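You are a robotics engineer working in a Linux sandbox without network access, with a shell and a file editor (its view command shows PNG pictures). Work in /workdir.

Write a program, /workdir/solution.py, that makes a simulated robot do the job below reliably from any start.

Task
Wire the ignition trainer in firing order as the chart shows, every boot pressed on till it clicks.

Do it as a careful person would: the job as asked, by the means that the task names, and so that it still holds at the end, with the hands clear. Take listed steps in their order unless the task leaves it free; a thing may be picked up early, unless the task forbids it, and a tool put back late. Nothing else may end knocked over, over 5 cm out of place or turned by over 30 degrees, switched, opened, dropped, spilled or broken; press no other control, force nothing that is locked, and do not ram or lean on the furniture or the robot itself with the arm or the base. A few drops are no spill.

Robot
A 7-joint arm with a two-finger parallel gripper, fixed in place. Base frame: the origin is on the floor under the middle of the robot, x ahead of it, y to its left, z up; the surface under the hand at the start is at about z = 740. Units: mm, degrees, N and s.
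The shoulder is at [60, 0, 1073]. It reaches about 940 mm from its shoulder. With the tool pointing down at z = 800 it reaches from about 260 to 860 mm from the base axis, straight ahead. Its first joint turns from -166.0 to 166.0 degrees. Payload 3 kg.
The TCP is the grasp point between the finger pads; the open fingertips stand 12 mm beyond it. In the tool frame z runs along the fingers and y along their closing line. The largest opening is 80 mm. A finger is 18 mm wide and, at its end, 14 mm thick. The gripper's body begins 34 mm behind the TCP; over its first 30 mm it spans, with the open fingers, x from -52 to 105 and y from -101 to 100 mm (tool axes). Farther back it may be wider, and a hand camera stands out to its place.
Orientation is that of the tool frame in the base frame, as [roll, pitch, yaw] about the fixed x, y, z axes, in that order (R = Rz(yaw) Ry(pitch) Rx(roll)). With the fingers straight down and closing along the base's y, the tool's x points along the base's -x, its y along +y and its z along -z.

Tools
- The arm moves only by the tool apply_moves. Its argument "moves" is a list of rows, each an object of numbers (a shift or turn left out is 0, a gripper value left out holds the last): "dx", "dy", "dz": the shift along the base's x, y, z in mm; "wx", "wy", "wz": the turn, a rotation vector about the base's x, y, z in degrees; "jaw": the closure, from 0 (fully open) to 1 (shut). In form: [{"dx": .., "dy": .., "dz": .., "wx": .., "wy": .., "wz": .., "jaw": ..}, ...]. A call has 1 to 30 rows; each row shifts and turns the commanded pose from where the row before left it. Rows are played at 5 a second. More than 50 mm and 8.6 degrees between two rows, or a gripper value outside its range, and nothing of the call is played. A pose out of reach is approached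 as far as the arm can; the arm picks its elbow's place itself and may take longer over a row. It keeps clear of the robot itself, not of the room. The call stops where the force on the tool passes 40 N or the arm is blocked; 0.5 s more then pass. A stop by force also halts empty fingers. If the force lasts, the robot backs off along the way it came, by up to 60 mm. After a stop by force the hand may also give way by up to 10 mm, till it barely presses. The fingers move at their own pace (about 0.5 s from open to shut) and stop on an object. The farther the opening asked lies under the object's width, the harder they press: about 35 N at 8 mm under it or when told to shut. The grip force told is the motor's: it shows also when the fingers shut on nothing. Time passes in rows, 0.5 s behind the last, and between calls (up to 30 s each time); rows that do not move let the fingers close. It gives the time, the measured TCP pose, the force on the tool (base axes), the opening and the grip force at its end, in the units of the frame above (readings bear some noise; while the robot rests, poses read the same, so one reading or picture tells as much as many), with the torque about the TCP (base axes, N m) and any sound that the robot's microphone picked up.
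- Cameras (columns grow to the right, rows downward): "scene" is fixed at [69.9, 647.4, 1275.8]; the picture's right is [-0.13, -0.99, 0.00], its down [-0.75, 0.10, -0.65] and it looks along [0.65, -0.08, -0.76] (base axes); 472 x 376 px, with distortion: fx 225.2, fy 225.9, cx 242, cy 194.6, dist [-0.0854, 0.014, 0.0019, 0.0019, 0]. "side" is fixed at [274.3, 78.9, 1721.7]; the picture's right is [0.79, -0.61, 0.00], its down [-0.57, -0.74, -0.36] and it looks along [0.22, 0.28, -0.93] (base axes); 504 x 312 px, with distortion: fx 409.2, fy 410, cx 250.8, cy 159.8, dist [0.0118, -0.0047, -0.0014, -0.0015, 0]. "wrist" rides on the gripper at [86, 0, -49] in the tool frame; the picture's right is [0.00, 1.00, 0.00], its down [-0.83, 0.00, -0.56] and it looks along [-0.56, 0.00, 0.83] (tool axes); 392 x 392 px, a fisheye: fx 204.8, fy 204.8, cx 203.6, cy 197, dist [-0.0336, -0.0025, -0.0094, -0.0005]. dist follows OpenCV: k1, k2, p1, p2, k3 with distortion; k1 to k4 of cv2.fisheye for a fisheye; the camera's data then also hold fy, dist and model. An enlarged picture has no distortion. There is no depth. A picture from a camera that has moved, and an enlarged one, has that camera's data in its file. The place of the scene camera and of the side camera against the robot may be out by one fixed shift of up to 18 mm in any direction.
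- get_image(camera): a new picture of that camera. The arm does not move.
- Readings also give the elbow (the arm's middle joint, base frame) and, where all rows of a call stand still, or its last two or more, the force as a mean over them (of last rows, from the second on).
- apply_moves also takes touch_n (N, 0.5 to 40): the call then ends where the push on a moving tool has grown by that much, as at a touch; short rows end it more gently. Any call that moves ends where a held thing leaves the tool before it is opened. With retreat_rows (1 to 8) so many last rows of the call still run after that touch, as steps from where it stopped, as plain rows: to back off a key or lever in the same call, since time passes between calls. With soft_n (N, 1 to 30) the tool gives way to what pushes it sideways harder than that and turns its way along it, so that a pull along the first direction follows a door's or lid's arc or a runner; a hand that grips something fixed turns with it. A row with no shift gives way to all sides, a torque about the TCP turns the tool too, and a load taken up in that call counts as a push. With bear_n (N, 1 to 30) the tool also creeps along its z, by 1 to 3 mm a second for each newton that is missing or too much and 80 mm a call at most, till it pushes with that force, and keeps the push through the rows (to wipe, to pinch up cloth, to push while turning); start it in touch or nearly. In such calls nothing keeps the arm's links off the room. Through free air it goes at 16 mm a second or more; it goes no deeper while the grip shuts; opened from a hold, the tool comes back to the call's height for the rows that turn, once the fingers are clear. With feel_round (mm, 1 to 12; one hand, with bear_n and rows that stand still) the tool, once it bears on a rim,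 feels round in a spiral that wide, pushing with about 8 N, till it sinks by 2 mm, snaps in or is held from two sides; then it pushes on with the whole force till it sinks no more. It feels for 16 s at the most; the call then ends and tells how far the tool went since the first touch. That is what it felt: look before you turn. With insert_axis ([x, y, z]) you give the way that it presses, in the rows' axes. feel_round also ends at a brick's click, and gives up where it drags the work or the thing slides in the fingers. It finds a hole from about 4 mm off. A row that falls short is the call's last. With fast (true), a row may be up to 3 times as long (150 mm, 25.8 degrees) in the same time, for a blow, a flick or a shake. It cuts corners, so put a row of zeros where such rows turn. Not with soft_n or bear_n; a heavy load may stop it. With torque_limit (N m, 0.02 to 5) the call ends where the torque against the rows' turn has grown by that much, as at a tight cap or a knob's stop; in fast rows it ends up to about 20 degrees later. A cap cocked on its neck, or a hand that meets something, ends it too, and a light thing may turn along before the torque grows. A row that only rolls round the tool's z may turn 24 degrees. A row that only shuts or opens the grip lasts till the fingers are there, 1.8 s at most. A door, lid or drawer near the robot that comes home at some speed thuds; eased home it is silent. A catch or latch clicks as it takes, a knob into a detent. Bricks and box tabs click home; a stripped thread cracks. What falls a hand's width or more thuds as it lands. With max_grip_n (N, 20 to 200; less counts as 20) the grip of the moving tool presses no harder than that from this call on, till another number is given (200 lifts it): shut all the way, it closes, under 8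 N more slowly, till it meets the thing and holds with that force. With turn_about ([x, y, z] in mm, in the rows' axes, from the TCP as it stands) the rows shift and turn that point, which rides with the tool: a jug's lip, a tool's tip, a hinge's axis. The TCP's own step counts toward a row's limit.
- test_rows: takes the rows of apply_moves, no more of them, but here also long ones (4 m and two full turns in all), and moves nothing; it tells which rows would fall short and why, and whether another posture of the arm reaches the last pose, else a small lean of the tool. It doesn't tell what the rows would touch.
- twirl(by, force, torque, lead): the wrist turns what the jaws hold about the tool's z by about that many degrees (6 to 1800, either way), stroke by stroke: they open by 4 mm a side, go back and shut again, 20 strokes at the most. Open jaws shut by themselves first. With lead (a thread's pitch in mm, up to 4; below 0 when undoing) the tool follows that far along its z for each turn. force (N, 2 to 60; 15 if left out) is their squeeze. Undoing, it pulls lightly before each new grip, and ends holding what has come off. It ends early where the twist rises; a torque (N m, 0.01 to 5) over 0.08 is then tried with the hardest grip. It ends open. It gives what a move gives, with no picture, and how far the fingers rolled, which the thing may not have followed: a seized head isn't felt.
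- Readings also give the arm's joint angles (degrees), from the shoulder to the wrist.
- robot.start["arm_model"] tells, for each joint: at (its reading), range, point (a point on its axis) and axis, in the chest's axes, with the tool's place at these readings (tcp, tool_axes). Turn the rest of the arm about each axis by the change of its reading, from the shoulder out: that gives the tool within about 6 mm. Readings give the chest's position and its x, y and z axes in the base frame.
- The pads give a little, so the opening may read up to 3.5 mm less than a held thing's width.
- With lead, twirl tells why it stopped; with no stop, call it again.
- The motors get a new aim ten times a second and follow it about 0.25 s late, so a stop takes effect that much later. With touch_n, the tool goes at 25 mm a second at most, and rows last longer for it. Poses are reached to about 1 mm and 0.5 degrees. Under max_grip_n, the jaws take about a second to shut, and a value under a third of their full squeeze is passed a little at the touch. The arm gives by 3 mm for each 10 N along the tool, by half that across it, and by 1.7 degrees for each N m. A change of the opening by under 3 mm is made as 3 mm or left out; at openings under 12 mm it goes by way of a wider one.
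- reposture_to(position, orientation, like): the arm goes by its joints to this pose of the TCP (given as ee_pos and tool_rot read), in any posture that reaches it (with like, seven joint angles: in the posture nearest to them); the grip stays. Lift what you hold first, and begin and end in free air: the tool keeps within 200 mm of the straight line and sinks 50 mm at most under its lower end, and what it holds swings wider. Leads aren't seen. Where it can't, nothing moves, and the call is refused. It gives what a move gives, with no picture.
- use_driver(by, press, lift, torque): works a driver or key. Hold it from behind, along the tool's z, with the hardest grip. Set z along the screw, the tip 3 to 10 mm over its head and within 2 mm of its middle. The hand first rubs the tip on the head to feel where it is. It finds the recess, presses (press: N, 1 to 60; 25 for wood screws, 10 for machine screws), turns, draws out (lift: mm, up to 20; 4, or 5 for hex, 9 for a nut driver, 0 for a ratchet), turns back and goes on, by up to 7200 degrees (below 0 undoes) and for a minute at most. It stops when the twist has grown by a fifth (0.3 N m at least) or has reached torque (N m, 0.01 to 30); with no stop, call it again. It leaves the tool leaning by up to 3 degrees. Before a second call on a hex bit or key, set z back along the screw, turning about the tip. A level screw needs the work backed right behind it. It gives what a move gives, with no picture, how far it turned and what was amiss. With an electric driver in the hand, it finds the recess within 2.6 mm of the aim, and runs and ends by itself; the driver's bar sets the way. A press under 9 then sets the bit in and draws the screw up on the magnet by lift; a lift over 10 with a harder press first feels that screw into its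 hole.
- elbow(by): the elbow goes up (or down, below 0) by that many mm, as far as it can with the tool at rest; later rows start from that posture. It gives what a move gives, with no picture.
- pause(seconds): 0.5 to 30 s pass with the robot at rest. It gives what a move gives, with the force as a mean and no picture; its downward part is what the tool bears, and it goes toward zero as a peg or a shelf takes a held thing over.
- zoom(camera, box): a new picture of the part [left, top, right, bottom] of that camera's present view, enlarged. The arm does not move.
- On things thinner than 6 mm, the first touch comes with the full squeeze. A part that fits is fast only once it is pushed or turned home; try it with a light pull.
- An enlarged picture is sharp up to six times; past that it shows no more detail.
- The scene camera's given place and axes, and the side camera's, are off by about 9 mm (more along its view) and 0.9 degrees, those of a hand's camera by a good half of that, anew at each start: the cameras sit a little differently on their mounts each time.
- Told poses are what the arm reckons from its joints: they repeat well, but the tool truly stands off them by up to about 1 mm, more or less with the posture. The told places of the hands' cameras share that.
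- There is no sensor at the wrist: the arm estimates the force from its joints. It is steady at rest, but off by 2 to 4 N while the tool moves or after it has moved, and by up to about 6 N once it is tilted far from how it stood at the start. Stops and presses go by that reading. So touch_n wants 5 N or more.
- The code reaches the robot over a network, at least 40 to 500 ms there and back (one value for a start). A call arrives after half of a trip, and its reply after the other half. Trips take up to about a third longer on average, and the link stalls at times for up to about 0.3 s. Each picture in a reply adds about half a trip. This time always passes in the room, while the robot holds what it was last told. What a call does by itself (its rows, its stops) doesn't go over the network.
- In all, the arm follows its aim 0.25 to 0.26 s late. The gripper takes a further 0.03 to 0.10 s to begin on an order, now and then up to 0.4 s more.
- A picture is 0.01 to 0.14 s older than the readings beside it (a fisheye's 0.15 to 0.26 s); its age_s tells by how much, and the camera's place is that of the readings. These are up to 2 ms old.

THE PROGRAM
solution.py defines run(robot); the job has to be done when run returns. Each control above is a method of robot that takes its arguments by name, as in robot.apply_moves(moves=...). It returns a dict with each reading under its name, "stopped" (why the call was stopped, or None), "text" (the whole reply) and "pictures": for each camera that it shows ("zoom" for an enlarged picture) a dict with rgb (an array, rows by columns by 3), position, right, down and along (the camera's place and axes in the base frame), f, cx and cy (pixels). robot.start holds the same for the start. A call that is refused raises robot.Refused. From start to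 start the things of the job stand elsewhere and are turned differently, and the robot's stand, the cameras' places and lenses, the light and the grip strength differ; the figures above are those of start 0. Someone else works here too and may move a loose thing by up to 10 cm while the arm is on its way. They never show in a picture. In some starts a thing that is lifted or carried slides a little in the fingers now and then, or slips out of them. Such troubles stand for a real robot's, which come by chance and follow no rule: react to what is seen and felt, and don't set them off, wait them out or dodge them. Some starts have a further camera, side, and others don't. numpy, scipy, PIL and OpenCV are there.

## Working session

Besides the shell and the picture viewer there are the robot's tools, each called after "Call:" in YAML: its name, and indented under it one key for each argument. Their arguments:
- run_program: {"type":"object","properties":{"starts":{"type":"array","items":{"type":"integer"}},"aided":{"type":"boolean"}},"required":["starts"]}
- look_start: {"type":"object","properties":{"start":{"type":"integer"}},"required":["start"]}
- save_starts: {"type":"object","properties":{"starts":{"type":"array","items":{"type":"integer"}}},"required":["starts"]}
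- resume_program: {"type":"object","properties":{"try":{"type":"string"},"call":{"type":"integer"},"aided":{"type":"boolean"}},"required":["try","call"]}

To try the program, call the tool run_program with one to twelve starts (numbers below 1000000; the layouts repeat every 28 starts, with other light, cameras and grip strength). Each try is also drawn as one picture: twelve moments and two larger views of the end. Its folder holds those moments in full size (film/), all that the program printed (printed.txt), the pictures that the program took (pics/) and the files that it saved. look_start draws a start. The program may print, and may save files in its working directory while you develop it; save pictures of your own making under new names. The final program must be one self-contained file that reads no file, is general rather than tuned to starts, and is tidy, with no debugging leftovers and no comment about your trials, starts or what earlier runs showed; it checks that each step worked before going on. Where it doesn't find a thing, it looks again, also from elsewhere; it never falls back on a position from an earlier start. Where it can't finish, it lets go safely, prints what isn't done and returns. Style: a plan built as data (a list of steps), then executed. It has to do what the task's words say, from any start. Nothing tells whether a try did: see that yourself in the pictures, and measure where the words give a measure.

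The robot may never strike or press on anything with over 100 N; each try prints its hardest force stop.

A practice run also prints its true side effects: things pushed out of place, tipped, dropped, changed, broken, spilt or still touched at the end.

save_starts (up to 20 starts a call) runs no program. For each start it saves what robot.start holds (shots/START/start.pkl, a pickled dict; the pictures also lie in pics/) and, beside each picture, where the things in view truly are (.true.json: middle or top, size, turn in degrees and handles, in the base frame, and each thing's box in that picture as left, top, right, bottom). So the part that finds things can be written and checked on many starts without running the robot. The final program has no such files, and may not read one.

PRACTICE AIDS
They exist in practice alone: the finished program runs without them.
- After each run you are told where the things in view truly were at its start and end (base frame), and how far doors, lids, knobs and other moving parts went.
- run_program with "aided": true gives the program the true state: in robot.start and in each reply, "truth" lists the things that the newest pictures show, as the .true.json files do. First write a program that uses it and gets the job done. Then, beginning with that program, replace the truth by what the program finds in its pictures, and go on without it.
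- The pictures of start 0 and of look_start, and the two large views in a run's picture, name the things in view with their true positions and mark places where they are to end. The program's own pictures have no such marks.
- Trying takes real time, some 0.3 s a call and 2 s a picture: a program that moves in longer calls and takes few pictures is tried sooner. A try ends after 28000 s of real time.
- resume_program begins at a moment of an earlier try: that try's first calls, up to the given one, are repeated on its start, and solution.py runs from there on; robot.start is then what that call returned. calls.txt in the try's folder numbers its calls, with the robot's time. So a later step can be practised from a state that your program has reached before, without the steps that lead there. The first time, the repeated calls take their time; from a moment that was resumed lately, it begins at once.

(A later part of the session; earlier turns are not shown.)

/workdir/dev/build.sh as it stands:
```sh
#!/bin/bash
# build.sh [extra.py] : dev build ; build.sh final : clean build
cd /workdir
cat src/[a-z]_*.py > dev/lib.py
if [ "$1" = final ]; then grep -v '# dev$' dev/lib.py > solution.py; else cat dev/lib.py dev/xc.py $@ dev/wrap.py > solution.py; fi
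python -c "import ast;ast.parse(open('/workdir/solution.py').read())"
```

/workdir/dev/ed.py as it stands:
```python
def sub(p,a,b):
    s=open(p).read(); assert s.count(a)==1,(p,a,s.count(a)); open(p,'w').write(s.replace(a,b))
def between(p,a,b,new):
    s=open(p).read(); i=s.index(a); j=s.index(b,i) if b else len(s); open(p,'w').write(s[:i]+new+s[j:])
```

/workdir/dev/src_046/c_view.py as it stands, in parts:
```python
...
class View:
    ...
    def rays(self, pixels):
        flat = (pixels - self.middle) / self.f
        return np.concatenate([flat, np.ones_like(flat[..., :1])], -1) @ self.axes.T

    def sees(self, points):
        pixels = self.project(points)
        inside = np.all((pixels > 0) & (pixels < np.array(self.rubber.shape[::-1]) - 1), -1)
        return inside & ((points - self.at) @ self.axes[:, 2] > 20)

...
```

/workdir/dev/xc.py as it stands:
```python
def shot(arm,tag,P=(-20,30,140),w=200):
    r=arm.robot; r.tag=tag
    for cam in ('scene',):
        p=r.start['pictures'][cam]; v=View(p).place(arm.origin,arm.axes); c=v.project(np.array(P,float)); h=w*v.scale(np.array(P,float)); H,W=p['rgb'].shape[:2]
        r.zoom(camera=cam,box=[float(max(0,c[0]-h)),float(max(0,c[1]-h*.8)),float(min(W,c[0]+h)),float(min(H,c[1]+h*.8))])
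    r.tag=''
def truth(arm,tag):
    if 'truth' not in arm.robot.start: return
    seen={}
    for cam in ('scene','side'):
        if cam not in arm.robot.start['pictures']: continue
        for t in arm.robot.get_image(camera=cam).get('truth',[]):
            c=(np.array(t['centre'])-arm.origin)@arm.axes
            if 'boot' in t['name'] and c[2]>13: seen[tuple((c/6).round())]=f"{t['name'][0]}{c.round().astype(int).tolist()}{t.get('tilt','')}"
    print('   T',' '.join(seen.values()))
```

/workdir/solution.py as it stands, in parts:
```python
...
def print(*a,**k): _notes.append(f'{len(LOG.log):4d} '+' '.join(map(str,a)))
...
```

View /workdir/runs/052_start28089/film.png

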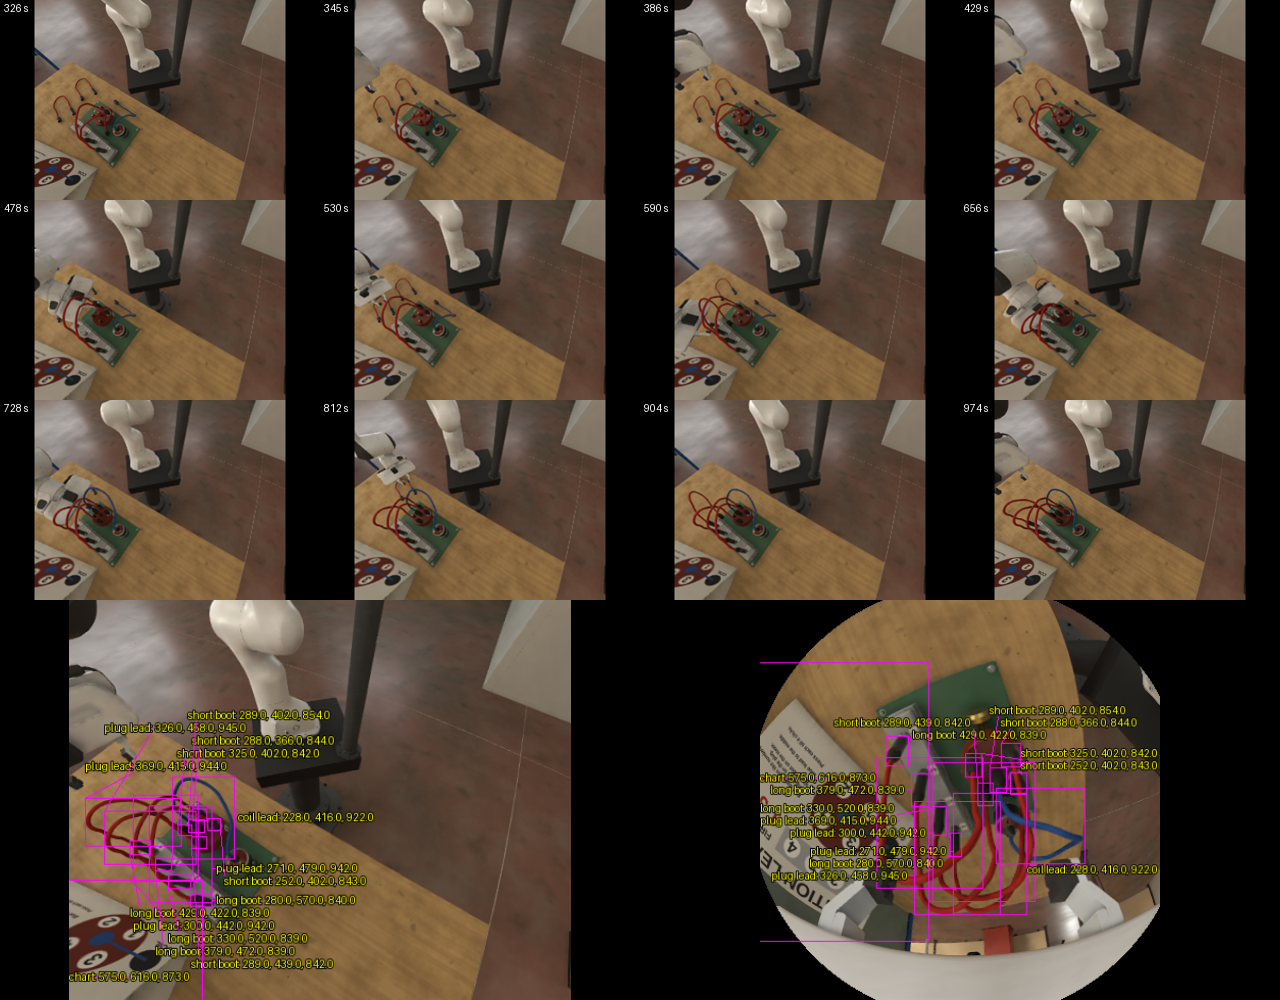

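```bash
cd /workdir; dev/build.sh final; wc -l solution.py; awk 'length>118' solution.py; python -m pyflakes solution.py 2>&1 | head; python - <<'E'
import ast,re
s=open('solution.py').read(); t=ast.parse(s)
names=[n.name for n in ast.walk(t) if isinstance(n,(ast.FunctionDef,ast.ClassDef))]
for n in t.body:
    if isinstance(n,ast.Assign):
        for x in n.targets:
            names+=[y.id for y in ast.walk(x) if isinstance(y,ast.Name)]
    if isinstance(n,(ast.Import,ast.ImportFrom)): names+=[a.asname or a.name for a in n.names]
print([n for n in names if len(re.findall(r'\b'+n+r'\b',s))<2])
print(re.findall(r'.*(?:# dev|shot\(|truth|\.tag|print\().*',s))
E
cat src/c_view.py src/d_trainer.py src/e_boots.py | grep -v '# dev$'
```

```text
1284 solution.py
python3.13: No module named pyflakes
['run', 'rays']
['            print("setback:", trouble)', '            print("setback:", trouble)', '        print("Not done: no boot is seated on", ", ".join(step.post for step in left))', '        print("All nine boots clicked and were seen on their posts.")']
# ---------------------------------------------------------------- pictures

def ramp(value, zero, one):
    return np.clip((value - zero) / (one - zero), 0, 1)


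class View:
    """An enlarged (undistorted) picture, with its camera's place."""

    def __init__(self, picture, tool=np.eye(3), gain=1.0):
        self.picture, self.tool = picture, tool
        self.f, self.middle = picture["f"], np.array([picture["cx"], picture["cy"]], float)
        self.rgb = (picture["rgb"] * gain).astype(np.float32)
        self.smooth = cv2.GaussianBlur(self.rgb, (0, 0), 0.7)
        r, g, b = np.moveaxis(self.smooth, 2, 0)
        most, least = np.max([r, g, b], 0), np.min([r, g, b], 0)
        self.rubber = ramp(most, 105, 70) * ramp(most - least - 0.1 * most, 11, 3)
        self.cable = {"red": ramp(r / (np.maximum(g, b) + 3), 1.5, 2.1),
                      "blue": ramp(b / (np.maximum(r, g) + 3), 1.2, 1.5)}

    def place(self, origin, axes, mount=np.zeros(6)):
        """Put the camera into a frame; `mount` is its error on the hand (shift, turn)."""
        told = np.array([self.picture[key] for key in ("right", "down", "along")], float).T
        self.at = (self.picture["position"] + self.tool @ mount[:3] - origin) @ axes
        self.axes = axes.T @ turn(self.tool @ mount[3:]) @ told
        return self

    def project(self, points):
        local = (points - self.at) @ self.axes
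        return self.middle + self.f * local[..., :2] / np.maximum(local[..., 2:], 1)

    def rays(self, pixels):
        flat = (pixels - self.middle) / self.f
        return np.concatenate([flat, np.ones_like(flat[..., :1])], -1) @ self.axes.T

    def sees(self, points):
        pixels = self.project(points)
        inside = np.all((pixels > 0) & (pixels < np.array(self.rubber.shape[::-1]) - 1), -1)
        return inside & ((points - self.at) @ self.axes[:, 2] > 20)

    def scale(self, points):
        """Pixels to a millimetre at these points."""
        return self.f / np.maximum((points - self.at) @ self.axes[:, 2], 20)

    def sample(self, image, points, outside=0.0):
        pixels = self.project(points).astype(np.float32).reshape(-1, 2)
        padded = np.resize(pixels, (len(pixels) // 256 + 1, 256, 2))
        values = cv2.remap(image, padded, None, cv2.INTER_LINEAR, borderValue=(outside,) * 4)
        return values.reshape(-1, *image.shape[2:])[:len(pixels)].reshape(points.shape[:-1] + image.shape[2:])


def is_green(rgb):
    r, g, b = np.moveaxis(cv2.blur(rgb, (3, 3)), 2, 0)
    return ((g > 1.16 * np.maximum(r, b)) & (g > 30)).astype(np.float32)


def is_reddish(rgb):
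    r, g, b = np.moveaxis(cv2.blur(rgb, (3, 3)), 2, 0)
    return ((r > 1.5 * g) & (r > 35)).astype(np.float32)


# ---------------------------------------------------------------- finding the trainer

def spot_green(views):
    """The middle of the largest green patch on the table, in the views' frame."""
    xs, ys = np.arange(-100, 950, 10.0), np.arange(-900, 900, 10.0)
    points = grid(xs, ys, [6.0])
    green = sum(view.sample(is_green(view.rgb), points) for view in views)
    green = cv2.GaussianBlur((green * (norm(points) < 950)).reshape(len(xs), -1), (0, 0), 8)
    return points[green.argmax()] if green.max() > 0.08 else None


def fit_board(view, near):
    """Match the green board, the red cap and the plug block: (x, y, yaw) and the fit's merit."""
    flat = grid(np.arange(-195, 160, 10.0), np.arange(-70, 165, 10.0), [6.0])
    x, y = flat[:, 0], flat[:, 1]
    on_board = (abs(x + 20) < 160) & (abs(y - 45) < 100)
    on_cap, on_block = np.hypot(x, y) < 45, (abs(x + 20) < 140) & (abs(y - 115) < 27)
    points = flat + np.outer(66 * on_cap + 42 * on_block, UP)
    green_weight = np.where(on_board & ~on_cap & ~on_block, 1, -1)
    green, red = is_green(view.rgb), is_reddish(view.rgb)

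    def score(poses):
        placed = points @ turn(np.outer(-poses[:, 2], UP)) + (poses * [1, 1, 0])[:, None]
        total = view.sample(green, placed) @ green_weight + 2 * view.sample(red, placed) @ on_cap
        return total / len(points)

    shifts = np.arange(-100, 101, 20.0)
    poses = grid(near[0] + shifts, near[1] + shifts, np.arange(0, 360, 15.0))
    return climb(score, poses[score(poses).argmax()], [12, 12, 8])


def find_board(arm, turned):
    """Set the arm's frame roughly on the trainer, and the camera's white on the plug block."""
    scene = arm.robot.start["pictures"]["scene"]["rgb"].shape
    for bearing in (None, 45, 0, 90, -45):
        if bearing is not None:
            arm.go(heading(bearing) * 400 + 330 * UP, tool_axes(bearing + 180))
        picture = arm.robot.zoom(camera="scene", box=[0, 0, scene[1], scene[0]])["pictures"]["zoom"]
        below = arm.view(arm.pos + arm.rot @ (CAMERA_AT + 300 * CAMERA_AXES[:, 2]), 450)
        near = spot_green([View(picture).place(arm.origin, arm.axes), below])
        if near is None:
            continue
        rot = tool_axes(azimuth_of(near) + 180 + turned, -15)
        arm.go(arm.aim(near, 380, rot), rot)
        view = arm.view(near, 250)
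        (x, y, yaw), merit = fit_board(view, near)
        if merit > 0.15:
            arm.origin, arm.axes = arm.origin + [x, y, 0], turn(UP * yaw)
            block = grid([-95, -85, -25, -15, 45, 55], [105, 115, 125], [48.0])
            view.place(arm.origin, arm.axes)
            arm.gain = 120 / np.median(view.sample(view.rgb, block, 120), 0)
            return
    raise Trouble("the trainer was not found")


def brass_tops(view):
    """The towers' brass tops in a picture, as (tower index, pixel) pairs."""
    rgb = cv2.GaussianBlur(view.rgb, (0, 0), 1)
    r, g, b = np.moveaxis(rgb, 2, 0)
    brass = (g > 0.62 * r) & (g < 0.95 * r) & (b < 0.58 * g) & (r > 50)
    count, labels, stats, middles = cv2.connectedComponentsWithStats(brass.astype(np.uint8))
    radius = 3.5 * view.f / norm(view.at - TOWERS[-1])
    spots = []
    for label in range(1, count):
        if 0.8 < stats[label, cv2.CC_STAT_AREA] / radius ** 2 < 5:
            blob = (labels == label).astype(np.uint8)
            rim = cv2.dilate(blob, np.ones((9, 9))) > cv2.dilate(blob, np.ones((5, 5)))
            if np.median(g[rim]) < 0.75 * g[blob > 0].mean():
                spots.append(middles[label])
    if len(spots) < 4:
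        return []
    offsets = np.array(spots)[None] - view.project(TOWERS)[:, None]
    misses = norm(offsets[None] - offsets.reshape(-1, 1, 1, 2))
    miss = misses[np.minimum(misses.min(2), 2 * radius).sum(1).argmin()]
    pairs = [(i, spots[row.argmin()]) for i, row in enumerate(miss) if row.min() < 2 * radius]
    return pairs if len(pairs) >= 4 else []


def adjust(arm, sightings):
    """Fit the camera's error on the hand and the trainer's pose to the towers as seen."""
    origin, axes = arm.origin, arm.axes

    def misses(x):
        frame = origin + x[6:9], axes @ turn(UP * x[9])
        errors = [view.place(*frame, x[:6]).project(TOWERS[i]) - pixel for view, i, pixel in sightings]
        return np.r_[np.ravel(errors), x[:3] / 5, x[3:6] / 0.6, x[8] / 1.5]

    fit = least_squares(misses, np.zeros(10), loss="soft_l1")
    arm.mount, arm.origin, arm.axes = fit.x[:6], origin + fit.x[6:9], axes @ turn(UP * fit.x[9])
    return np.sqrt(np.mean(fit.fun[:-7] ** 2))


def calibrate(arm, turned):
    """Look at the towers from several sides; set the exact frame and the camera's place."""
    sightings, cap = [], 98 * UP
    for azimuth, lean, camera in ((180, 0, (-110, 0, 165)), (270, -34, (-90, 0, 190)),
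                                  (270, -34, (90, 0, 190)), (360, 0, (110, 0, 165)),
                                  (325, 40, (85, -60, 140)), (395, 35, (80, 55, 150))):
        rot = tool_axes(azimuth + turned, lean)
        arm.go(*arm.within_reach(cap + turn(UP * turned) @ camera - rot @ CAMERA_AT, rot))
        view = arm.view(cap, 58)
        sightings += [(view, i, pixel) for i, pixel in brass_tops(view)]
    if len(sightings) < 16:
        raise Trouble("the towers were not found")
    error = adjust(arm, sightings)
    if error > 3:
        raise Trouble("the towers' sightings disagree")


def fit_chart(view):
    """Match the white foot of the chart: the middle of its front edge and its turn, and the fit's merit."""
    least, most = view.rgb.min(2), view.rgb.max(2)
    white = cv2.blur(((least > 85) & (least > 0.83 * most)).astype(np.float32), (3, 3))
    across, back = grid(np.arange(-245, 250, 10.0), np.arange(-35, 40, 10.0)).T
    points = np.c_[across, back, CHART_SLOPE * np.maximum(back, 0)]
    weight = np.where((abs(across) < CHART_WIDTH / 2) & (back > 0), 1, -1)

    def score(poses):
        placed = points @ turn(np.outer(-poses[:, 2], UP)) + (poses * [1, 1, 0])[:, None]
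        return view.sample(white, placed) @ weight / np.sum(weight > 0)

    poses = grid(np.arange(-200, 201, 20.0), np.arange(190, 400, 15.0), np.arange(-40, 41, 8.0))
    return climb(score, poses[score(poses).argmax()], [15, 10, 6])


def find_chart(arm):
    """Where the chart stands (x, y, yaw), or None if it shows from nowhere."""
    for x in (0, -120, 120):
        arm.go(np.array([x, 20, 330.0]), tool_axes(270))
        pose, merit = fit_chart(arm.view(np.array([0, 280, 60.0]), 400))
        if merit > 0.3:
            return pose
    return None


# ---------------------------------------------------------------- finding boots

LENGTH = {"short": 36.0, "long": 60.0}
RADIUS = {"short": 10.5, "long": 9.0}
TAPER, TAIL_RADIUS, CABLE_RADIUS = 11.8, 4.9, 3.5
GLARE = 0.4     # pixels by which a bright background eats into a dark outline


class Boot(namedtuple("Boot", "kind colour tail axis merit")):
    """A boot: `tail` is where its cable leaves it, `axis` points to its mouth."""

    @property
    def mouth(self):
        return self.tail + LENGTH[self.kind] * self.axis

    @property
    def middle(self):
        return (self.tail + self.mouth) / 2


def outline(kind, tails, axes, eye, sheen=0.1):
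    """Points on the outlines of boots as seen from `eye`, and the outward directions there.

    The flanks lie `sheen` inside the true ones, since rubber shines at a grazing angle.
    """
    length, radius = LENGTH[kind], RADIUS[kind]
    tails, axes = tails[:, None], axes[:, None]
    side = unit(np.cross(axes, tails - eye))
    away = np.cross(side, axes)
    gap = np.maximum(dot(tails - eye, away), 2 * radius)[..., None]

    stations = np.tile(np.r_[2, 6, 10, 14, np.linspace(23, length - 2, 5)], 2)[:, None]
    signs = np.repeat([1, -1], 9)[:, None]
    radii = np.interp(stations, [0, TAPER], [TAIL_RADIUS, radius]) - sheen
    slope = (stations < TAPER) * (radius - TAIL_RADIUS) / TAPER
    centres = tails + stations * axes
    sine = np.clip((slope * dot(centres - eye, axes)[..., None] - radii) / gap, -1, 1)
    radial = signs * np.sqrt(1 - sine ** 2) * side + sine * away
    flanks = centres + radii * radial, unit(radial - slope * axes)

    def rim(centre, out, size, arc, far):
        ray, arc = unit(centre - eye), np.radians(arc)[:, None]
        along = dot(ray, out)[..., None]
        return (centre + size * (np.cos(arc) * side + far * np.sin(arc) * away),
                unit(-far * along * np.cos(arc) * side + np.sin(arc) * unit(out - along * ray)))

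    mouths = tails + length * axes
    mouth_shows, tail_shows = dot(eye - mouths, axes)[..., None] > 0, dot(tails - eye, axes)[..., None] > 0
    mouth = rim(mouths, axes, radius, np.linspace(35, 145, 7), np.where(mouth_shows, 1, -1))
    tail = rim(tails, -axes, np.where(tail_shows, CABLE_RADIUS, TAIL_RADIUS), np.linspace(60, 120, 4), -1)
    return [np.concatenate(parts, 1) for parts in zip(flanks, mouth, tail)]


def boot_score(views, boot):
    """A function that rates poses (middles, axes) of a boot by its dark shape and its cable."""
    length, blur = LENGTH[boot.kind], 3.0
    layers = [cv2.GaussianBlur(view.rubber, (0, 0), 0.6 * blur * view.scale(boot.middle)) for view in views]

    def score(middles, axes):
        tails, total = middles - axes * length / 2, 0
        stub = tails[:, None] - np.array([[3], [7], [11]]) * axes[:, None]
        core = tails[:, None] + np.linspace(8, length - 4, 5)[:, None] * axes[:, None]
        for view, layer in zip(views, layers):
            points, outward = outline(boot.kind, tails, axes, view.at)
            inner, outer = (view.sample(layer, points + way * outward, np.nan) for way in (-blur, blur))
            total = total + (0.6 * np.nan_to_num(inner - outer).mean(1)
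                             + 0.2 * view.sample(layer, core).mean(1)
                             + 0.2 * view.sample(view.cable[boot.colour], stub).mean(1))
        rim = RADIUS[boot.kind] * np.sqrt(1 - np.minimum(axes[:, 2] ** 2, 1))
        lowest = tails[:, 2] + np.minimum(TAPER * axes[:, 2], length * axes[:, 2]) - rim
        return total / len(views) + 0.02 * np.minimum(lowest + 2, 0)

    return score


def edge_score(view, boot):
    """A function that rates poses of a boot by the edges along its outline and its cable's."""
    pixel = 1 / view.scale(boot.middle)

    def strength(points, outward, filling):
        inner, outer = (view.sample(view.smooth, points + way * pixel * outward, np.nan) for way in (-1, 1))
        inside, outside = (view.sample(filling, points + way * pixel * outward) for way in (-3, 3))
        step = norm(inner - outer)
        return np.nan_to_num(step / (step + 20) * (0.2 + 0.8 * inside) * (1 - 0.5 * outside)).mean(1)

    def score(middles, axes):
        tails = middles - axes * LENGTH[boot.kind] / 2
        sides = unit(np.cross(axes, tails - view.at))[:, None] * np.repeat([[1], [-1]], 3, 0)
        flanks = tails[:, None] - np.tile([[2], [5], [8]], (2, 1)) * axes[:, None] + CABLE_RADIUS * sides
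        return (0.8 * strength(*outline(boot.kind, tails, axes, view.at), view.rubber)
                + 0.2 * strength(flanks, sides, view.cable[boot.colour]))

    return score


def nudged(boot, changes):
    """Middles and axes of a boot after changes of (shift, two tilts in radians)."""
    across = np.linalg.svd(boot.axis[None])[2][1:]
    return boot.middle + changes[:, :3], unit(boot.axis + changes[:, 3:] @ across)


def changed(boot, change, merit):
    (middle,), (axis,) = nudged(boot, change[None])
    return boot._replace(tail=middle - axis * LENGTH[boot.kind] / 2, axis=axis, merit=merit)


def match_shape(views, boot):
    """Move a boot onto the dark shape near it."""
    score = boot_score(views, boot)
    return changed(boot, *climb(lambda x: score(*nudged(boot, x)), np.zeros(5), [4, 4, 4, 0.25, 0.25]))


def edges_near(view, boot, reach):
    """For each outline point the best edge within `reach`: its pixel, normal and strength."""
    (points,), (outward,) = outline(boot.kind, boot.tail[None], boot.axis[None], view.at)
    pixel = 1 / view.scale(boot.middle)
    offsets = np.linspace(-1, 1, 41) * max(reach, 1.5 * pixel)

    def along(image, extra):
        return view.sample(image, points[:, None] + (offsets[:, None] + extra) * outward[:, None], np.nan)

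    step = norm(along(view.smooth, pixel) - along(view.smooth, -pixel))
    sides = (0.2 + 0.8 * along(view.rubber, -3 * pixel)) * (1 - 0.5 * along(view.rubber, 3 * pixel))
    strength = np.nan_to_num(step / (step + 20) * sides)
    found = points + offsets[strength.argmax(1), None] * outward
    return view.project(found), unit(view.project(found + outward) - view.project(found)), strength.max(1)


def match_edges(views, boot, leeway=(10, 0.5), reaches=(3.5, 2.5, 1.5, 1.0, 0.6)):
    """Lay a boot's outline on the edges in the pictures; `leeway` is for its place and tilt."""
    x, length = np.zeros(6), LENGTH[boot.kind]
    for reach in reaches:
        edges = [edges_near(view, changed(boot, x[:5], 0), reach) for view in views]

        def misses(x):
            middles, axes = nudged(boot, x[None, :5])
            errors = [x / np.repeat([*leeway, 0.3], (3, 2, 1))]
            for view, (pixels, normals, strengths) in zip(views, edges):
                points = outline(boot.kind, middles - axes * length / 2, axes, view.at, 0.1 + x[5])[0][0]
                errors.append(1.5 * strengths * (dot(view.project(points) - pixels, normals) - GLARE))
            return np.concatenate(errors)

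        x = least_squares(misses, x, loss="soft_l1", x_scale=[1, 1, 1, 0.05, 0.05, 0.3], max_nfev=12).x
    return changed(boot, x[:5], np.mean([strengths for _, _, strengths in edges]))


def find_boots(views, room, places, colour):
    """The boots on `colour` cables that the pictures show at any of these places."""
    depth, seen = np.zeros(len(places)), np.zeros(len(places))
    for view in views:
        inside = cv2.distanceTransform((view.rubber > 0.4).astype(np.uint8), cv2.DIST_L2, 3)
        depth += np.minimum(view.sample(inside, places) / view.scale(places), 6) / 6
        seen += view.sees(places)
    depth = depth / np.maximum(seen, 2)
    places, depth = places[depth > 0.55], depth[depth > 0.55]
    free = room.clearance(places) > 3
    places, depth = places[free], depth[free]

    turns = np.arange(150)
    rise = (2 * turns + 1) / 150 - 1
    sphere = heading(137.5 * turns) * np.sqrt(1 - rise ** 2)[:, None] + np.outer(rise, UP)
    axes = np.tile(sphere, (5, 1))
    offsets = axes * np.repeat([-18, -9, 0, 9, 18], len(sphere))[:, None]
    boots = []
    for _ in range(14):
        if not len(places):
            break
        seed = places[depth.argmax()]
        showing, fits = [view for view in views if view.sees(seed)], []
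        for kind in LENGTH:
            best = boot_score(showing, Boot(kind, colour, seed, UP, 0))(seed + offsets, axes).argmax()
            tail = seed + offsets[best] - axes[best] * LENGTH[kind] / 2
            fits.append(match_edges(showing, match_shape(showing, Boot(kind, colour, tail, axes[best], 0))))
        boot = max(fits, key=lambda fit: fit.merit)
        keep = norm(places - seed) > 16
        cable = np.mean([view.sample(view.cable[colour], boot.tail - np.outer([4, 8], boot.axis))
                         for view in showing])
        if boot.merit > 0.25 and cable > 0.3 and room.clearance(np.array([boot.tail, boot.middle])).min() > 0:
            keep &= off_segment(places, boot.tail, boot.mouth) > 16
            boots.append(boot)
        places, depth = places[keep], depth[keep]
    boots.sort(key=lambda boot: -boot.merit)
    return [boot for i, boot in enumerate(boots)
            if all(off_segment(boot.middle, other.tail, other.mouth) > 12 for other in boots[:i])]
```

```bash
cd /workdir; PYTHONPATH=dev:$PYTHONPATH python - <<'E'
from ed import *
between('src/c_view.py','    def rays(self','    def sees(self','')
E
grep -n "rays(" src/*.py; dev/build.sh final; wc -l solution.py; python -c "import sys; sys.dont_write_bytecode=True; import solution; print(len(solution.PLAN))"; cp solution.py dev/final_053.py
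```

```text
1280 solution.py
9
```

Call:
run_program:
  starts: [70001,70030,70059,70088,70117,70146,70175,70204,70233,70262,70291,70320]

```text
start 70001: the program ran to its end; ended at 938 s after 551 calls; force stops 0; side effects: none; picture: runs/053_start70001/film.png
truly, at the start (base frame, mm): plug lead middle [115.0, 606.0, 745.0]; long boot middle [182.0, 510.0, 749.0], turned 59.0 degrees; short boot middle [222.0, 584.0, 751.0], turned -158.0 degrees; plug lead middle [584.0, 141.0, 745.0]; long boot middle [467.0, 150.0, 749.0], turned -139.0 degrees; short boot middle [511.0, 222.0, 751.0], turned 71.0 degrees; plug lead middle [273.0, 752.0, 745.0]; long boot middle [312.0, 642.0, 749.0], turned 43.0 degrees; short boot middle [370.0, 703.0, 751.0], turned -174.0 degrees; plug lead middle [738.0, 235.0, 745.0]; long boot middle [625.0, 265.0, 749.0], turned -149.0 degrees; short boot middle [681.0, 328.0, 751.0], turned 61.0 degrees; coil lead middle [284.0, 365.0, 802.0]; short boot middle [351.0, 228.0, 751.0], turned 43.0 degrees; chart middle [649.0, 609.0, 873.0], turned -32.0 degrees
truly, at the end (base frame, mm): plug lead middle [376.0, 444.0, 941.0]; long boot middle [386.0, 534.0, 839.0], turned 167.0 degrees; short boot middle [357.0, 367.0, 843.0], turned 170.0 degrees; plug lead middle [477.0, 378.0, 946.0]; long boot middle [534.0, 387.0, 839.0], turned -166.0 degrees; short boot middle [432.0, 366.0, 844.0], turned 119.0 degrees; plug lead middle [399.0, 411.0, 940.0]; long boot middle [436.0, 485.0, 839.0], turned 161.0 degrees; short boot middle [394.0, 330.0, 843.0], turned 160.0 degrees; plug lead middle [435.0, 420.0, 945.0]; long boot middle [485.0, 437.0, 839.0], turned -169.0 degrees; short boot middle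 [395.0, 403.0, 844.0], turned 137.0 degrees; coil lead middle [327.0, 376.0, 913.0]; short boot middle [394.0, 367.0, 855.0], turned 152.0 degrees; chart middle [649.0, 609.0, 873.0], turned -32.0 degrees
setback: the cable slipped out
All nine boots clicked and were seen on their posts.

start 70030: the program ran to its end; ended at 909 s after 492 calls; force stops 0; side effects: none; picture: runs/053_start70030/film.png
truly, at the start (base frame, mm): plug lead middle [203.0, 648.0, 745.0]; long boot middle [246.0, 539.0, 749.0], turned 45.0 degrees; short boot middle [302.0, 602.0, 751.0], turned -172.0 degrees; plug lead middle [650.0, 104.0, 745.0]; long boot middle [536.0, 132.0, 749.0], turned -147.0 degrees; short boot middle [591.0, 196.0, 751.0], turned 62.0 degrees; plug lead middle [306.0, 732.0, 745.0]; long boot middle [371.0, 634.0, 749.0], turned 57.0 degrees; short boot middle [413.0, 707.0, 751.0], turned -160.0 degrees; plug lead middle [848.0, 261.0, 745.0]; long boot middle [733.0, 282.0, 749.0], turned -144.0 degrees; short boot middle [783.0, 349.0, 751.0], turned 65.0 degrees; coil lead middle [331.0, 388.0, 805.0]; short boot middle [391.0, 272.0, 751.0], turned 48.0 degrees
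truly, at the end (base frame, mm): plug lead middle [446.0, 444.0, 942.0]; long boot middle [457.0, 534.0, 839.0], turned 154.0 degrees; short boot middle [428.0, 367.0, 844.0], turned 166.0 degrees; plug lead middle [503.0, 423.0, 945.0]; long boot middle [555.0, 437.0, 840.0], turned -166.0 degrees; short boot middle [466.0, 403.0, 843.0], turned 143.0 degrees; plug lead middle [473.0, 407.0, 941.0]; long boot middle [507.0, 485.0, 839.0], turned 161.0 degrees; short boot middle [465.0, 330.0, 843.0], turned 161.0 degrees; plug lead middle [545.0, 380.0, 945.0]; long boot middle [605.0, 387.0, 839.0], turned 170.0 degrees; short boot middle [502.0, 366.0, 842.0], turned 119.0 degrees; coil lead middle [403.0, 377.0, 918.0]; short boot middle [465.0, 367.0, 854.0], turned 148.0 degrees; chart middle [642.0, 703.0, 873.0], turned -53.0 degrees
All nine boots clicked and were seen on their posts.

start 70059: the program ran to its end; ended at 784 s after 499 calls; force stops 0; side effects: none; picture: runs/053_start70059/film.png
truly, at the start (base frame, mm): plug lead middle [172.0, 575.0, 745.0]; long boot middle [233.0, 475.0, 749.0], turned 55.0 degrees; short boot middle [278.0, 546.0, 751.0], turned -162.0 degrees; plug lead middle [656.0, 112.0, 745.0]; long boot middle [545.0, 149.0, 749.0], turned -153.0 degrees; short boot middle [605.0, 208.0, 751.0], turned 57.0 degrees; plug lead middle [291.0, 704.0, 745.0]; long boot middle [350.0, 603.0, 749.0], turned 54.0 degrees; short boot middle [396.0, 674.0, 751.0], turned -163.0 degrees; plug lead middle [795.0, 183.0, 745.0]; long boot middle [698.0, 249.0, 749.0], turned -168.0 degrees; short boot middle [772.0, 290.0, 751.0], turned 41.0 degrees; coil lead middle [344.0, 391.0, 805.0]; short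 boot middle [418.0, 283.0, 751.0], turned 42.0 degrees
truly, at the end (base frame, mm): plug lead middle [452.0, 443.0, 941.0]; long boot middle [457.0, 534.0, 840.0], turned 175.0 degrees; short boot middle [429.0, 367.0, 843.0], turned 178.0 degrees; plug lead middle [531.0, 397.0, 932.0]; long boot middle [556.0, 437.0, 839.0], turned -172.0 degrees; short boot middle [466.0, 403.0, 843.0], turned 139.0 degrees; plug lead middle [504.0, 413.0, 924.0]; long boot middle [506.0, 486.0, 839.0], turned 164.0 degrees; short boot middle [464.0, 330.0, 843.0], turned 169.0 degrees; plug lead middle [545.0, 377.0, 944.0]; long boot middle [605.0, 387.0, 839.0], turned -179.0 degrees; short boot middle [502.0, 366.0, 842.0], turned 124.0 degrees; coil lead middle [402.0, 378.0, 919.0]; short boot middle [466.0, 365.0, 855.0], turned 166.0 degrees; chart middle [748.0, 618.0, 873.0], turned -27.0 degrees
All nine boots clicked and were seen on their posts.

start 70088: the program ran to its end; ended at 874 s after 521 calls; force stops 0; side effects: none; picture: runs/053_start70088/film.png
truly, at the start (base frame, mm): plug lead middle [63.0, 539.0, 745.0]; long boot middle [114.0, 433.0, 749.0], turned 49.0 degrees; short boot middle [165.0, 500.0, 751.0], turned 116.0 degrees; plug lead middle [556.0, 62.0, 745.0]; long boot middle [456.0, 123.0, 749.0], turned -165.0 degrees; short boot middle [527.0, 167.0, 751.0], turned 44.0 degrees; plug lead middle [99.0, 637.0, 745.0]; long boot middle [182.0, 554.0, 749.0], turned 68.0 degrees; short boot middle [208.0, 634.0, 751.0], turned -132.0 degrees; plug lead middle [751.0, 212.0, 745.0]; long boot middle [639.0, 244.0, 749.0], turned -150.0 degrees; short boot middle [696.0, 306.0, 751.0], turned 59.0 degrees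; coil lead middle [261.0, 398.0, 806.0]; short boot middle [319.0, 286.0, 751.0], turned 39.0 degrees; chart middle [626.0, 587.0, 873.0], turned -47.0 degrees
truly, at the end (base frame, mm): plug lead middle [372.0, 439.0, 940.0]; long boot middle [386.0, 534.0, 839.0], turned 159.0 degrees; short boot middle [357.0, 367.0, 843.0], turned 177.0 degrees; plug lead middle [433.0, 422.0, 945.0]; long boot middle [485.0, 437.0, 839.0], turned -171.0 degrees; short boot middle [395.0, 403.0, 842.0], turned 132.0 degrees; plug lead middle [397.0, 416.0, 938.0]; long boot middle [436.0, 485.0, 839.0], turned 166.0 degrees; short boot middle [394.0, 330.0, 843.0], turned 171.0 degrees; plug lead middle [475.0, 377.0, 945.0]; long boot middle [534.0, 387.0, 840.0], turned 179.0 degrees; short boot middle [432.0, 366.0, 842.0], turned 113.0 degrees; coil lead middle [331.0, 381.0, 921.0]; short boot middle [395.0, 366.0, 855.0], turned 163.0 degrees; chart middle [626.0, 587.0, 873.0], turned -47.0 degrees
All nine boots clicked and were seen on their posts.

start 70117: the program ran to its end; ended at 962 s after 498 calls; force stops 0; side effects: none; picture: runs/053_start70117/film.png
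truly, at the start (base frame, mm): plug lead middle [-19.0, 612.0, 745.0]; long boot middle [55.0, 522.0, 749.0], turned 63.0 degrees; short boot middle [89.0, 599.0, 751.0], turned -154.0 degrees; plug lead middle [479.0, 107.0, 745.0]; long boot middle [388.0, 180.0, 749.0], turned -173.0 degrees; short boot middle [464.0, 216.0, 751.0], turned 37.0 degrees; plug lead middle [184.0, 770.0, 745.0]; long boot middle [169.0, 654.0, 749.0], turned 16.0 degrees; short boot middle [249.0, 682.0, 751.0], turned 159.0 degrees; plug lead middle [608.0, 226.0, 745.0]; long boot middle [515.0, 297.0, 749.0], turned -171.0 degrees; short boot middle [590.0, 334.0, 751.0], turned 39.0 degrees; coil lead middle [166.0, 422.0, 805.0]; short boot middle [236.0, 307.0, 751.0], turned 41.0 degrees
truly, at the end (base frame, mm): plug lead middle [268.0, 479.0, 942.0]; long boot middle [280.0, 570.0, 839.0], turned 159.0 degrees; short boot middle [251.0, 402.0, 844.0], turned 167.0 degrees; plug lead middle [326.0, 460.0, 945.0]; long boot middle [379.0, 472.0, 839.0], turned -170.0 degrees; short boot middle [289.0, 439.0, 844.0], turned 133.0 degrees; plug lead middle [289.0, 455.0, 935.0]; long boot middle [329.0, 521.0, 839.0], turned 163.0 degrees; short boot middle [287.0, 365.0, 843.0], turned 154.0 degrees; plug lead middle [370.0, 414.0, 944.0]; long boot middle [428.0, 422.0, 839.0], turned -166.0 degrees; short boot middle [326.0, 402.0, 842.0], turned 123.0 degrees; coil lead middle [218.0, 417.0, 919.0]; short boot middle [287.0, 403.0, 855.0], turned 150.0 degrees; chart middle [575.0, 617.0, 873.0], turned -29.0 degrees
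All nine boots clicked and were seen on their posts.

start 70146: the program ran to its end; ended at 775 s after 500 calls; force stops 0; side effects: none; picture: runs/053_start70146/film.png
truly, at the start (base frame, mm): plug lead middle [87.0, 633.0, 745.0]; long boot middle [156.0, 538.0, 749.0], turned 60.0 degrees; short boot middle [194.0, 614.0, 751.0], turned -157.0 degrees; plug lead middle [578.0, 126.0, 745.0]; long boot middle [463.0, 105.0, 749.0], turned -124.0 degrees; short boot middle [487.0, 186.0, 751.0], turned 86.0 degrees; plug lead middle [220.0, 692.0, 745.0]; long boot middle [260.0, 582.0, 749.0], turned 43.0 degrees; short boot middle [318.0, 643.0, 751.0], turned -174.0 degrees; plug lead middle [705.0, 224.0, 745.0]; long boot middle [635.0, 318.0, 749.0], turned 173.0 degrees; short boot middle [718.0, 333.0, 751.0], turned 23.0 degrees; coil lead middle [283.0, 378.0, 803.0]; short boot middle [362.0, 258.0, 751.0], turned 48.0 degrees
truly, at the end (base frame, mm): plug lead middle [377.0, 446.0, 942.0]; long boot middle [386.0, 534.0, 839.0], turned 160.0 degrees; short boot middle [357.0, 367.0, 843.0], turned 171.0 degrees; plug lead middle [453.0, 404.0, 936.0]; long boot middle [485.0, 437.0, 839.0], turned -168.0 degrees; short boot middle [395.0, 403.0, 843.0], turned 136.0 degrees; plug lead middle [408.0, 410.0, 942.0]; long boot middle [436.0, 485.0, 839.0], turned 158.0 degrees; short boot middle [394.0, 331.0, 843.0], turned 168.0 degrees; plug lead middle [473.0, 381.0, 945.0]; long boot middle [534.0, 388.0, 839.0], turned -169.0 degrees; short boot middle [431.0, 367.0, 843.0], turned 111.0 degrees; coil lead middle [333.0, 377.0, 917.0]; short boot middle [395.0, 366.0, 854.0], turned 158.0 degrees; chart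 middle [597.0, 659.0, 873.0], turned -36.0 degrees
All nine boots clicked and were seen on their posts.

start 70175: the program ran to its end; ended at 930 s after 512 calls; force stops 0; side effects: none; picture: runs/053_start70175/film.png
truly, at the start (base frame, mm): plug lead middle [156.0, 590.0, 748.0]; long boot middle [141.0, 475.0, 749.0], turned -167.0 degrees; short boot middle [220.0, 502.0, 751.0], turned 33.0 degrees; plug lead middle [505.0, 0.0, 745.0]; long boot middle [451.0, 104.0, 749.0], turned 153.0 degrees; short boot middle [536.0, 105.0, 751.0], turned 13.0 degrees; plug lead middle [226.0, 651.0, 747.0]; long boot middle [306.0, 569.0, 751.0], turned 45.0 degrees; short boot middle [332.0, 634.0, 751.0], turned 62.0 degrees; plug lead middle [748.0, 147.0, 745.0]; long boot middle [636.0, 181.0, 749.0], turned -151.0 degrees; short boot middle [694.0, 242.0, 751.0], turned 59.0 degrees; coil lead middle [293.0, 297.0, 802.0]; short boot middle [376.0, 172.0, 751.0], turned 50.0 degrees; chart middle [679.0, 479.0, 873.0], turned -36.0 degrees
truly, at the end (base frame, mm): plug lead middle [375.0, 372.0, 942.0]; long boot middle [386.0, 464.0, 841.0], turned 163.0 degrees; short boot middle [358.0, 296.0, 844.0], turned 171.0 degrees; plug lead middle [477.0, 315.0, 944.0]; long boot middle [535.0, 316.0, 839.0], turned -169.0 degrees; short boot middle [432.0, 296.0, 842.0], turned 119.0 degrees; plug lead middle [397.0, 347.0, 932.0]; long boot middle [436.0, 415.0, 840.0], turned 160.0 degrees; short boot middle [394.0, 258.0, 842.0], turned 165.0 degrees; plug lead middle [445.0, 333.0, 941.0]; long boot middle [485.0, 366.0, 839.0], turned -170.0 degrees; short boot middle [395.0, 332.0, 844.0], turned 138.0 degrees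; coil lead middle [326.0, 304.0, 910.0]; short boot middle [395.0, 296.0, 855.0], turned 153.0 degrees; chart middle [679.0, 479.0, 873.0], turned -36.0 degrees
All nine boots clicked and were seen on their posts.

start 70204: the program ran to its end; ended at 847 s after 499 calls; force stops 0; side effects: none; picture: runs/053_start70204/film.png
truly, at the start (base frame, mm): plug lead middle [171.0, 512.0, 745.0]; long boot middle [223.0, 407.0, 749.0], turned 50.0 degrees; short boot middle [273.0, 474.0, 751.0], turned -167.0 degrees; plug lead middle [697.0, -27.0, 745.0]; long boot middle [582.0, -4.0, 749.0], turned -145.0 degrees; short boot middle [634.0, 62.0, 751.0], turned 64.0 degrees; plug lead middle [371.0, 622.0, 745.0]; long boot middle [402.0, 509.0, 749.0], turned 39.0 degrees; short boot middle [464.0, 565.0, 751.0], turned -178.0 degrees; plug lead middle [840.0, 96.0, 745.0]; long boot middle [723.0, 94.0, 749.0], turned -133.0 degrees; short boot middle [760.0, 170.0, 751.0], turned 77.0 degrees; coil lead middle [341.0, 229.0, 803.0]; short boot middle [401.0, 99.0, 751.0], turned 49.0 degrees
truly, at the end (base frame, mm): plug lead middle [448.0, 302.0, 943.0]; long boot middle [457.0, 393.0, 841.0], turned 180.0 degrees; short boot middle [429.0, 225.0, 844.0], turned 174.0 degrees; plug lead middle [549.0, 230.0, 945.0]; long boot middle [605.0, 245.0, 839.0], turned -166.0 degrees; short boot middle [503.0, 223.0, 843.0], turned 124.0 degrees; plug lead middle [471.0, 267.0, 940.0]; long boot middle [507.0, 344.0, 839.0], turned 169.0 degrees; short boot middle [465.0, 189.0, 843.0], turned 162.0 degrees; plug lead middle [502.0, 279.0, 945.0]; long boot middle [555.0, 295.0, 839.0], turned -170.0 degrees; short boot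 middle [465.0, 261.0, 842.0], turned 135.0 degrees; coil lead middle [400.0, 232.0, 912.0]; short boot middle [465.0, 225.0, 856.0], turned 150.0 degrees; chart middle [739.0, 467.0, 873.0], turned -46.0 degrees
All nine boots clicked and were seen on their posts.

start 70233: the program ran to its end; ended at 836 s after 490 calls; force stops 0; side effects: none; picture: runs/053_start70233/film.png
truly, at the start (base frame, mm): plug lead middle [204.0, 572.0, 745.0]; long boot middle [199.0, 455.0, 749.0], turned 21.0 degrees; short boot middle [276.0, 489.0, 751.0], turned 164.0 degrees; plug lead middle [564.0, 4.0, 745.0]; long boot middle [472.0, 75.0, 749.0], turned -172.0 degrees; short boot middle [548.0, 112.0, 751.0], turned 38.0 degrees; plug lead middle [274.0, 670.0, 745.0]; long boot middle [347.0, 578.0, 749.0], turned 62.0 degrees; short boot middle [382.0, 654.0, 751.0], turned -155.0 degrees; plug lead middle [784.0, 151.0, 745.0]; long boot middle [679.0, 203.0, 749.0], turned -161.0 degrees; short boot middle [747.0, 254.0, 751.0], turned 49.0 degrees; coil lead middle [326.0, 321.0, 805.0]; short boot middle [374.0, 202.0, 751.0], turned 41.0 degrees
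truly, at the end (base frame, mm): plug lead middle [448.0, 371.0, 941.0]; long boot middle [457.0, 464.0, 839.0], turned 157.0 degrees; short boot middle [428.0, 296.0, 844.0], turned 172.0 degrees; plug lead middle [549.0, 303.0, 945.0]; long boot middle [605.0, 316.0, 839.0], turned -165.0 degrees; short boot middle [503.0, 295.0, 844.0], turned 121.0 degrees; plug lead middle [472.0, 338.0, 941.0]; long boot middle [506.0, 415.0, 839.0], turned 171.0 degrees; short boot middle [464.0, 260.0, 844.0], turned 172.0 degrees; plug lead middle [505.0, 351.0, 946.0]; long boot middle [555.0, 366.0, 839.0], turned -167.0 degrees; short boot middle [466.0, 333.0, 844.0], turned 136.0 degrees; coil lead middle [403.0, 307.0, 920.0]; short boot middle [465.0, 296.0, 855.0], turned 154.0 degrees; chart middle [672.0, 535.0, 873.0], turned -49.0 degrees
All nine boots clicked and were seen on their posts.

start 70262: the program ran to its end; ended at 793 s after 523 calls; force stops 0; side effects: none; picture: runs/053_start70262/film.png
truly, at the start (base frame, mm): plug lead middle [155.0, 568.0, 745.0]; long boot middle [216.0, 468.0, 749.0], turned 55.0 degrees; short boot middle [261.0, 540.0, 751.0], turned -162.0 degrees; plug lead middle [681.0, 164.0, 745.0]; long boot middle [564.0, 158.0, 749.0], turned -131.0 degrees; short boot middle [598.0, 235.0, 751.0], turned 79.0 degrees; plug lead middle [295.0, 764.0, 745.0]; long boot middle [333.0, 653.0, 749.0], turned 42.0 degrees; short boot middle [392.0, 713.0, 751.0], turned -175.0 degrees; plug lead middle [781.0, 244.0, 745.0]; long boot middle [664.0, 250.0, 749.0], turned -137.0 degrees; short boot middle [706.0, 323.0, 751.0], turned 73.0 degrees; coil lead middle [388.0, 413.0, 803.0]; short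 boot middle [462.0, 289.0, 751.0], turned 58.0 degrees
truly, at the end (base frame, mm): plug lead middle [504.0, 444.0, 940.0]; long boot middle [542.0, 520.0, 839.0], turned 156.0 degrees; short boot middle [500.0, 366.0, 844.0], turned 168.0 degrees; plug lead middle [542.0, 455.0, 945.0]; long boot middle [591.0, 472.0, 839.0], turned 177.0 degrees; short boot middle [502.0, 438.0, 844.0], turned 138.0 degrees; plug lead middle [482.0, 479.0, 942.0]; long boot middle [492.0, 570.0, 841.0], turned 157.0 degrees; short boot middle [464.0, 402.0, 842.0], turned 172.0 degrees; plug lead middle [581.0, 419.0, 946.0]; long boot middle [640.0, 422.0, 839.0], turned 169.0 degrees; short boot middle [537.0, 403.0, 844.0], turned 111.0 degrees; coil lead middle [434.0, 417.0, 922.0]; short boot middle [499.0, 403.0, 856.0], turned 153.0 degrees; chart middle [635.0, 693.0, 873.0], turned -46.0 degrees
All nine boots clicked and were seen on their posts.

start 70291: the program ran to its end; ended at 822 s after 527 calls; force stops 0; side effects: none; picture: runs/053_start70291/film.png
truly, at the start (base frame, mm): plug lead middle [189.0, 590.0, 745.0]; long boot middle [271.0, 506.0, 749.0], turned 68.0 degrees; short boot middle [298.0, 586.0, 751.0], turned -149.0 degrees; plug lead middle [768.0, 105.0, 745.0]; long boot middle [654.0, 131.0, 749.0], turned -147.0 degrees; short boot middle [707.0, 196.0, 751.0], turned 63.0 degrees; plug lead middle [428.0, 686.0, 745.0]; long boot middle [509.0, 601.0, 749.0], turned 67.0 degrees; short boot middle [537.0, 680.0, 751.0], turned -150.0 degrees; plug lead middle [845.0, 191.0, 745.0]; long boot middle [759.0, 270.0, 749.0], turned -176.0 degrees; short boot middle [837.0, 300.0, 751.0], turned 34.0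 degrees; coil lead middle [375.0, 343.0, 804.0]; short boot middle [431.0, 213.0, 751.0], turned 39.0 degrees
truly, at the end (base frame, mm): plug lead middle [479.0, 410.0, 943.0]; long boot middle [492.0, 499.0, 841.0], turned 159.0 degrees; short boot middle [463.0, 331.0, 844.0], turned 169.0 degrees; plug lead middle [499.0, 375.0, 940.0]; long boot middle [541.0, 450.0, 840.0], turned -167.0 degrees; short boot middle [500.0, 295.0, 843.0], turned 174.0 degrees; plug lead middle [589.0, 334.0, 945.0]; long boot middle [641.0, 351.0, 839.0], turned 138.0 degrees; short boot middle [538.0, 331.0, 843.0], turned 108.0 degrees; plug lead middle [540.0, 385.0, 945.0]; long boot middle [591.0, 402.0, 839.0], turned -173.0 degrees; short boot middle [501.0, 368.0, 843.0], turned 137.0 degrees; coil lead middle [433.0, 343.0, 917.0]; short boot middle [499.0, 332.0, 855.0], turned 156.0 degrees; chart middle [795.0, 555.0, 873.0], turned -41.0 degrees
All nine boots clicked and were seen on their posts.

start 70320: the program ran to its end; ended at 772 s after 494 calls; force stops 0; side effects: none; picture: runs/053_start70320/film.png
truly, at the start (base frame, mm): plug lead middle [222.0, 525.0, 745.0]; long boot middle [268.0, 417.0, 749.0], turned 47.0 degrees; short boot middle [322.0, 482.0, 751.0], turned -170.0 degrees; plug lead middle [670.0, -23.0, 745.0]; long boot middle [610.0, 77.0, 749.0], turned 167.0 degrees; short boot middle [694.0, 84.0, 751.0], turned 17.0 degrees; plug lead middle [394.0, 654.0, 745.0]; long boot middle [443.0, 547.0, 749.0], turned 48.0 degrees; short boot middle [496.0, 613.0, 751.0], turned -169.0 degrees; plug lead middle [841.0, 186.0, 745.0]; long boot middle [724.0, 201.0, 749.0], turned -141.0 degrees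; short boot middle [772.0, 271.0, 751.0], turned 69.0 degrees; coil lead middle [405.0, 318.0, 805.0]; short boot middle [458.0, 194.0, 751.0], turned 38.0 degrees
truly, at the end (base frame, mm): plug lead middle [516.0, 374.0, 941.0]; long boot middle [527.0, 464.0, 839.0], turned 165.0 degrees; short boot middle [499.0, 296.0, 843.0], turned 173.0 degrees; plug lead middle [617.0, 309.0, 946.0]; long boot middle [675.0, 316.0, 840.0], turned 165.0 degrees; short boot middle [573.0, 296.0, 844.0], turned 117.0 degrees; plug lead middle [544.0, 337.0, 942.0]; long boot middle [577.0, 415.0, 840.0], turned 158.0 degrees; short boot middle [535.0, 260.0, 843.0], turned 170.0 degrees; plug lead middle [576.0, 349.0, 945.0]; long boot middle [626.0, 366.0, 839.0], turned 177.0 degrees; short boot middle [536.0, 332.0, 843.0], turned 140.0 degrees; coil lead middle [474.0, 309.0, 921.0]; short boot middle [536.0, 296.0, 855.0], turned 154.0 degrees; chart middle [844.0, 497.0, 873.0], turned -62.0 degrees
All nine boots clicked and were seen on their posts.
```

```bash
cd /workdir; d=runs/053_start70001; ls $d | head; ls $d/pics | wc -l; head -c 600 $d/calls.txt; echo; grep -n -i -E "stop|slip|left|leav|thud" $d/calls.txt | head -20; grep -c . $d/calls.txt
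```

```text
calls.txt
film
film.png
pics
printed.txt
solution.py
188
1 0.8 s apply_moves
2 1.0 s zoom
3 2.4 s pause
4 2.6 s zoom
5 4.8 s apply_moves
6 6.0 s pause
7 6.2 s zoom
8 10.2 s apply_moves
9 11.4 s pause
10 11.6 s zoom
11 15.6 s apply_moves
12 16.9 s pause
13 17.1 s zoom
14 18.9 s apply_moves
15 20.1 s pause
16 20.3 s zoom
17 24.4 s apply_moves
18 25.6 s pause
19 25.9 s zoom
20 28.8 s apply_moves
21 30.0 s pause
22 30.3 s zoom
23 34.1 s apply_moves
24 35.3 s pause
25 35.6 s zoom
26 40.5 s apply_moves
27 41.7 s pause
28 41.9 s zoom
29 43.1 s apply_moves
30 46.2 s apply_moves
31 48.0 s reposture_to
32 48.9 s apply_moves
33 50.1 s pause
34 50.3 s zoom
35 5
551
```

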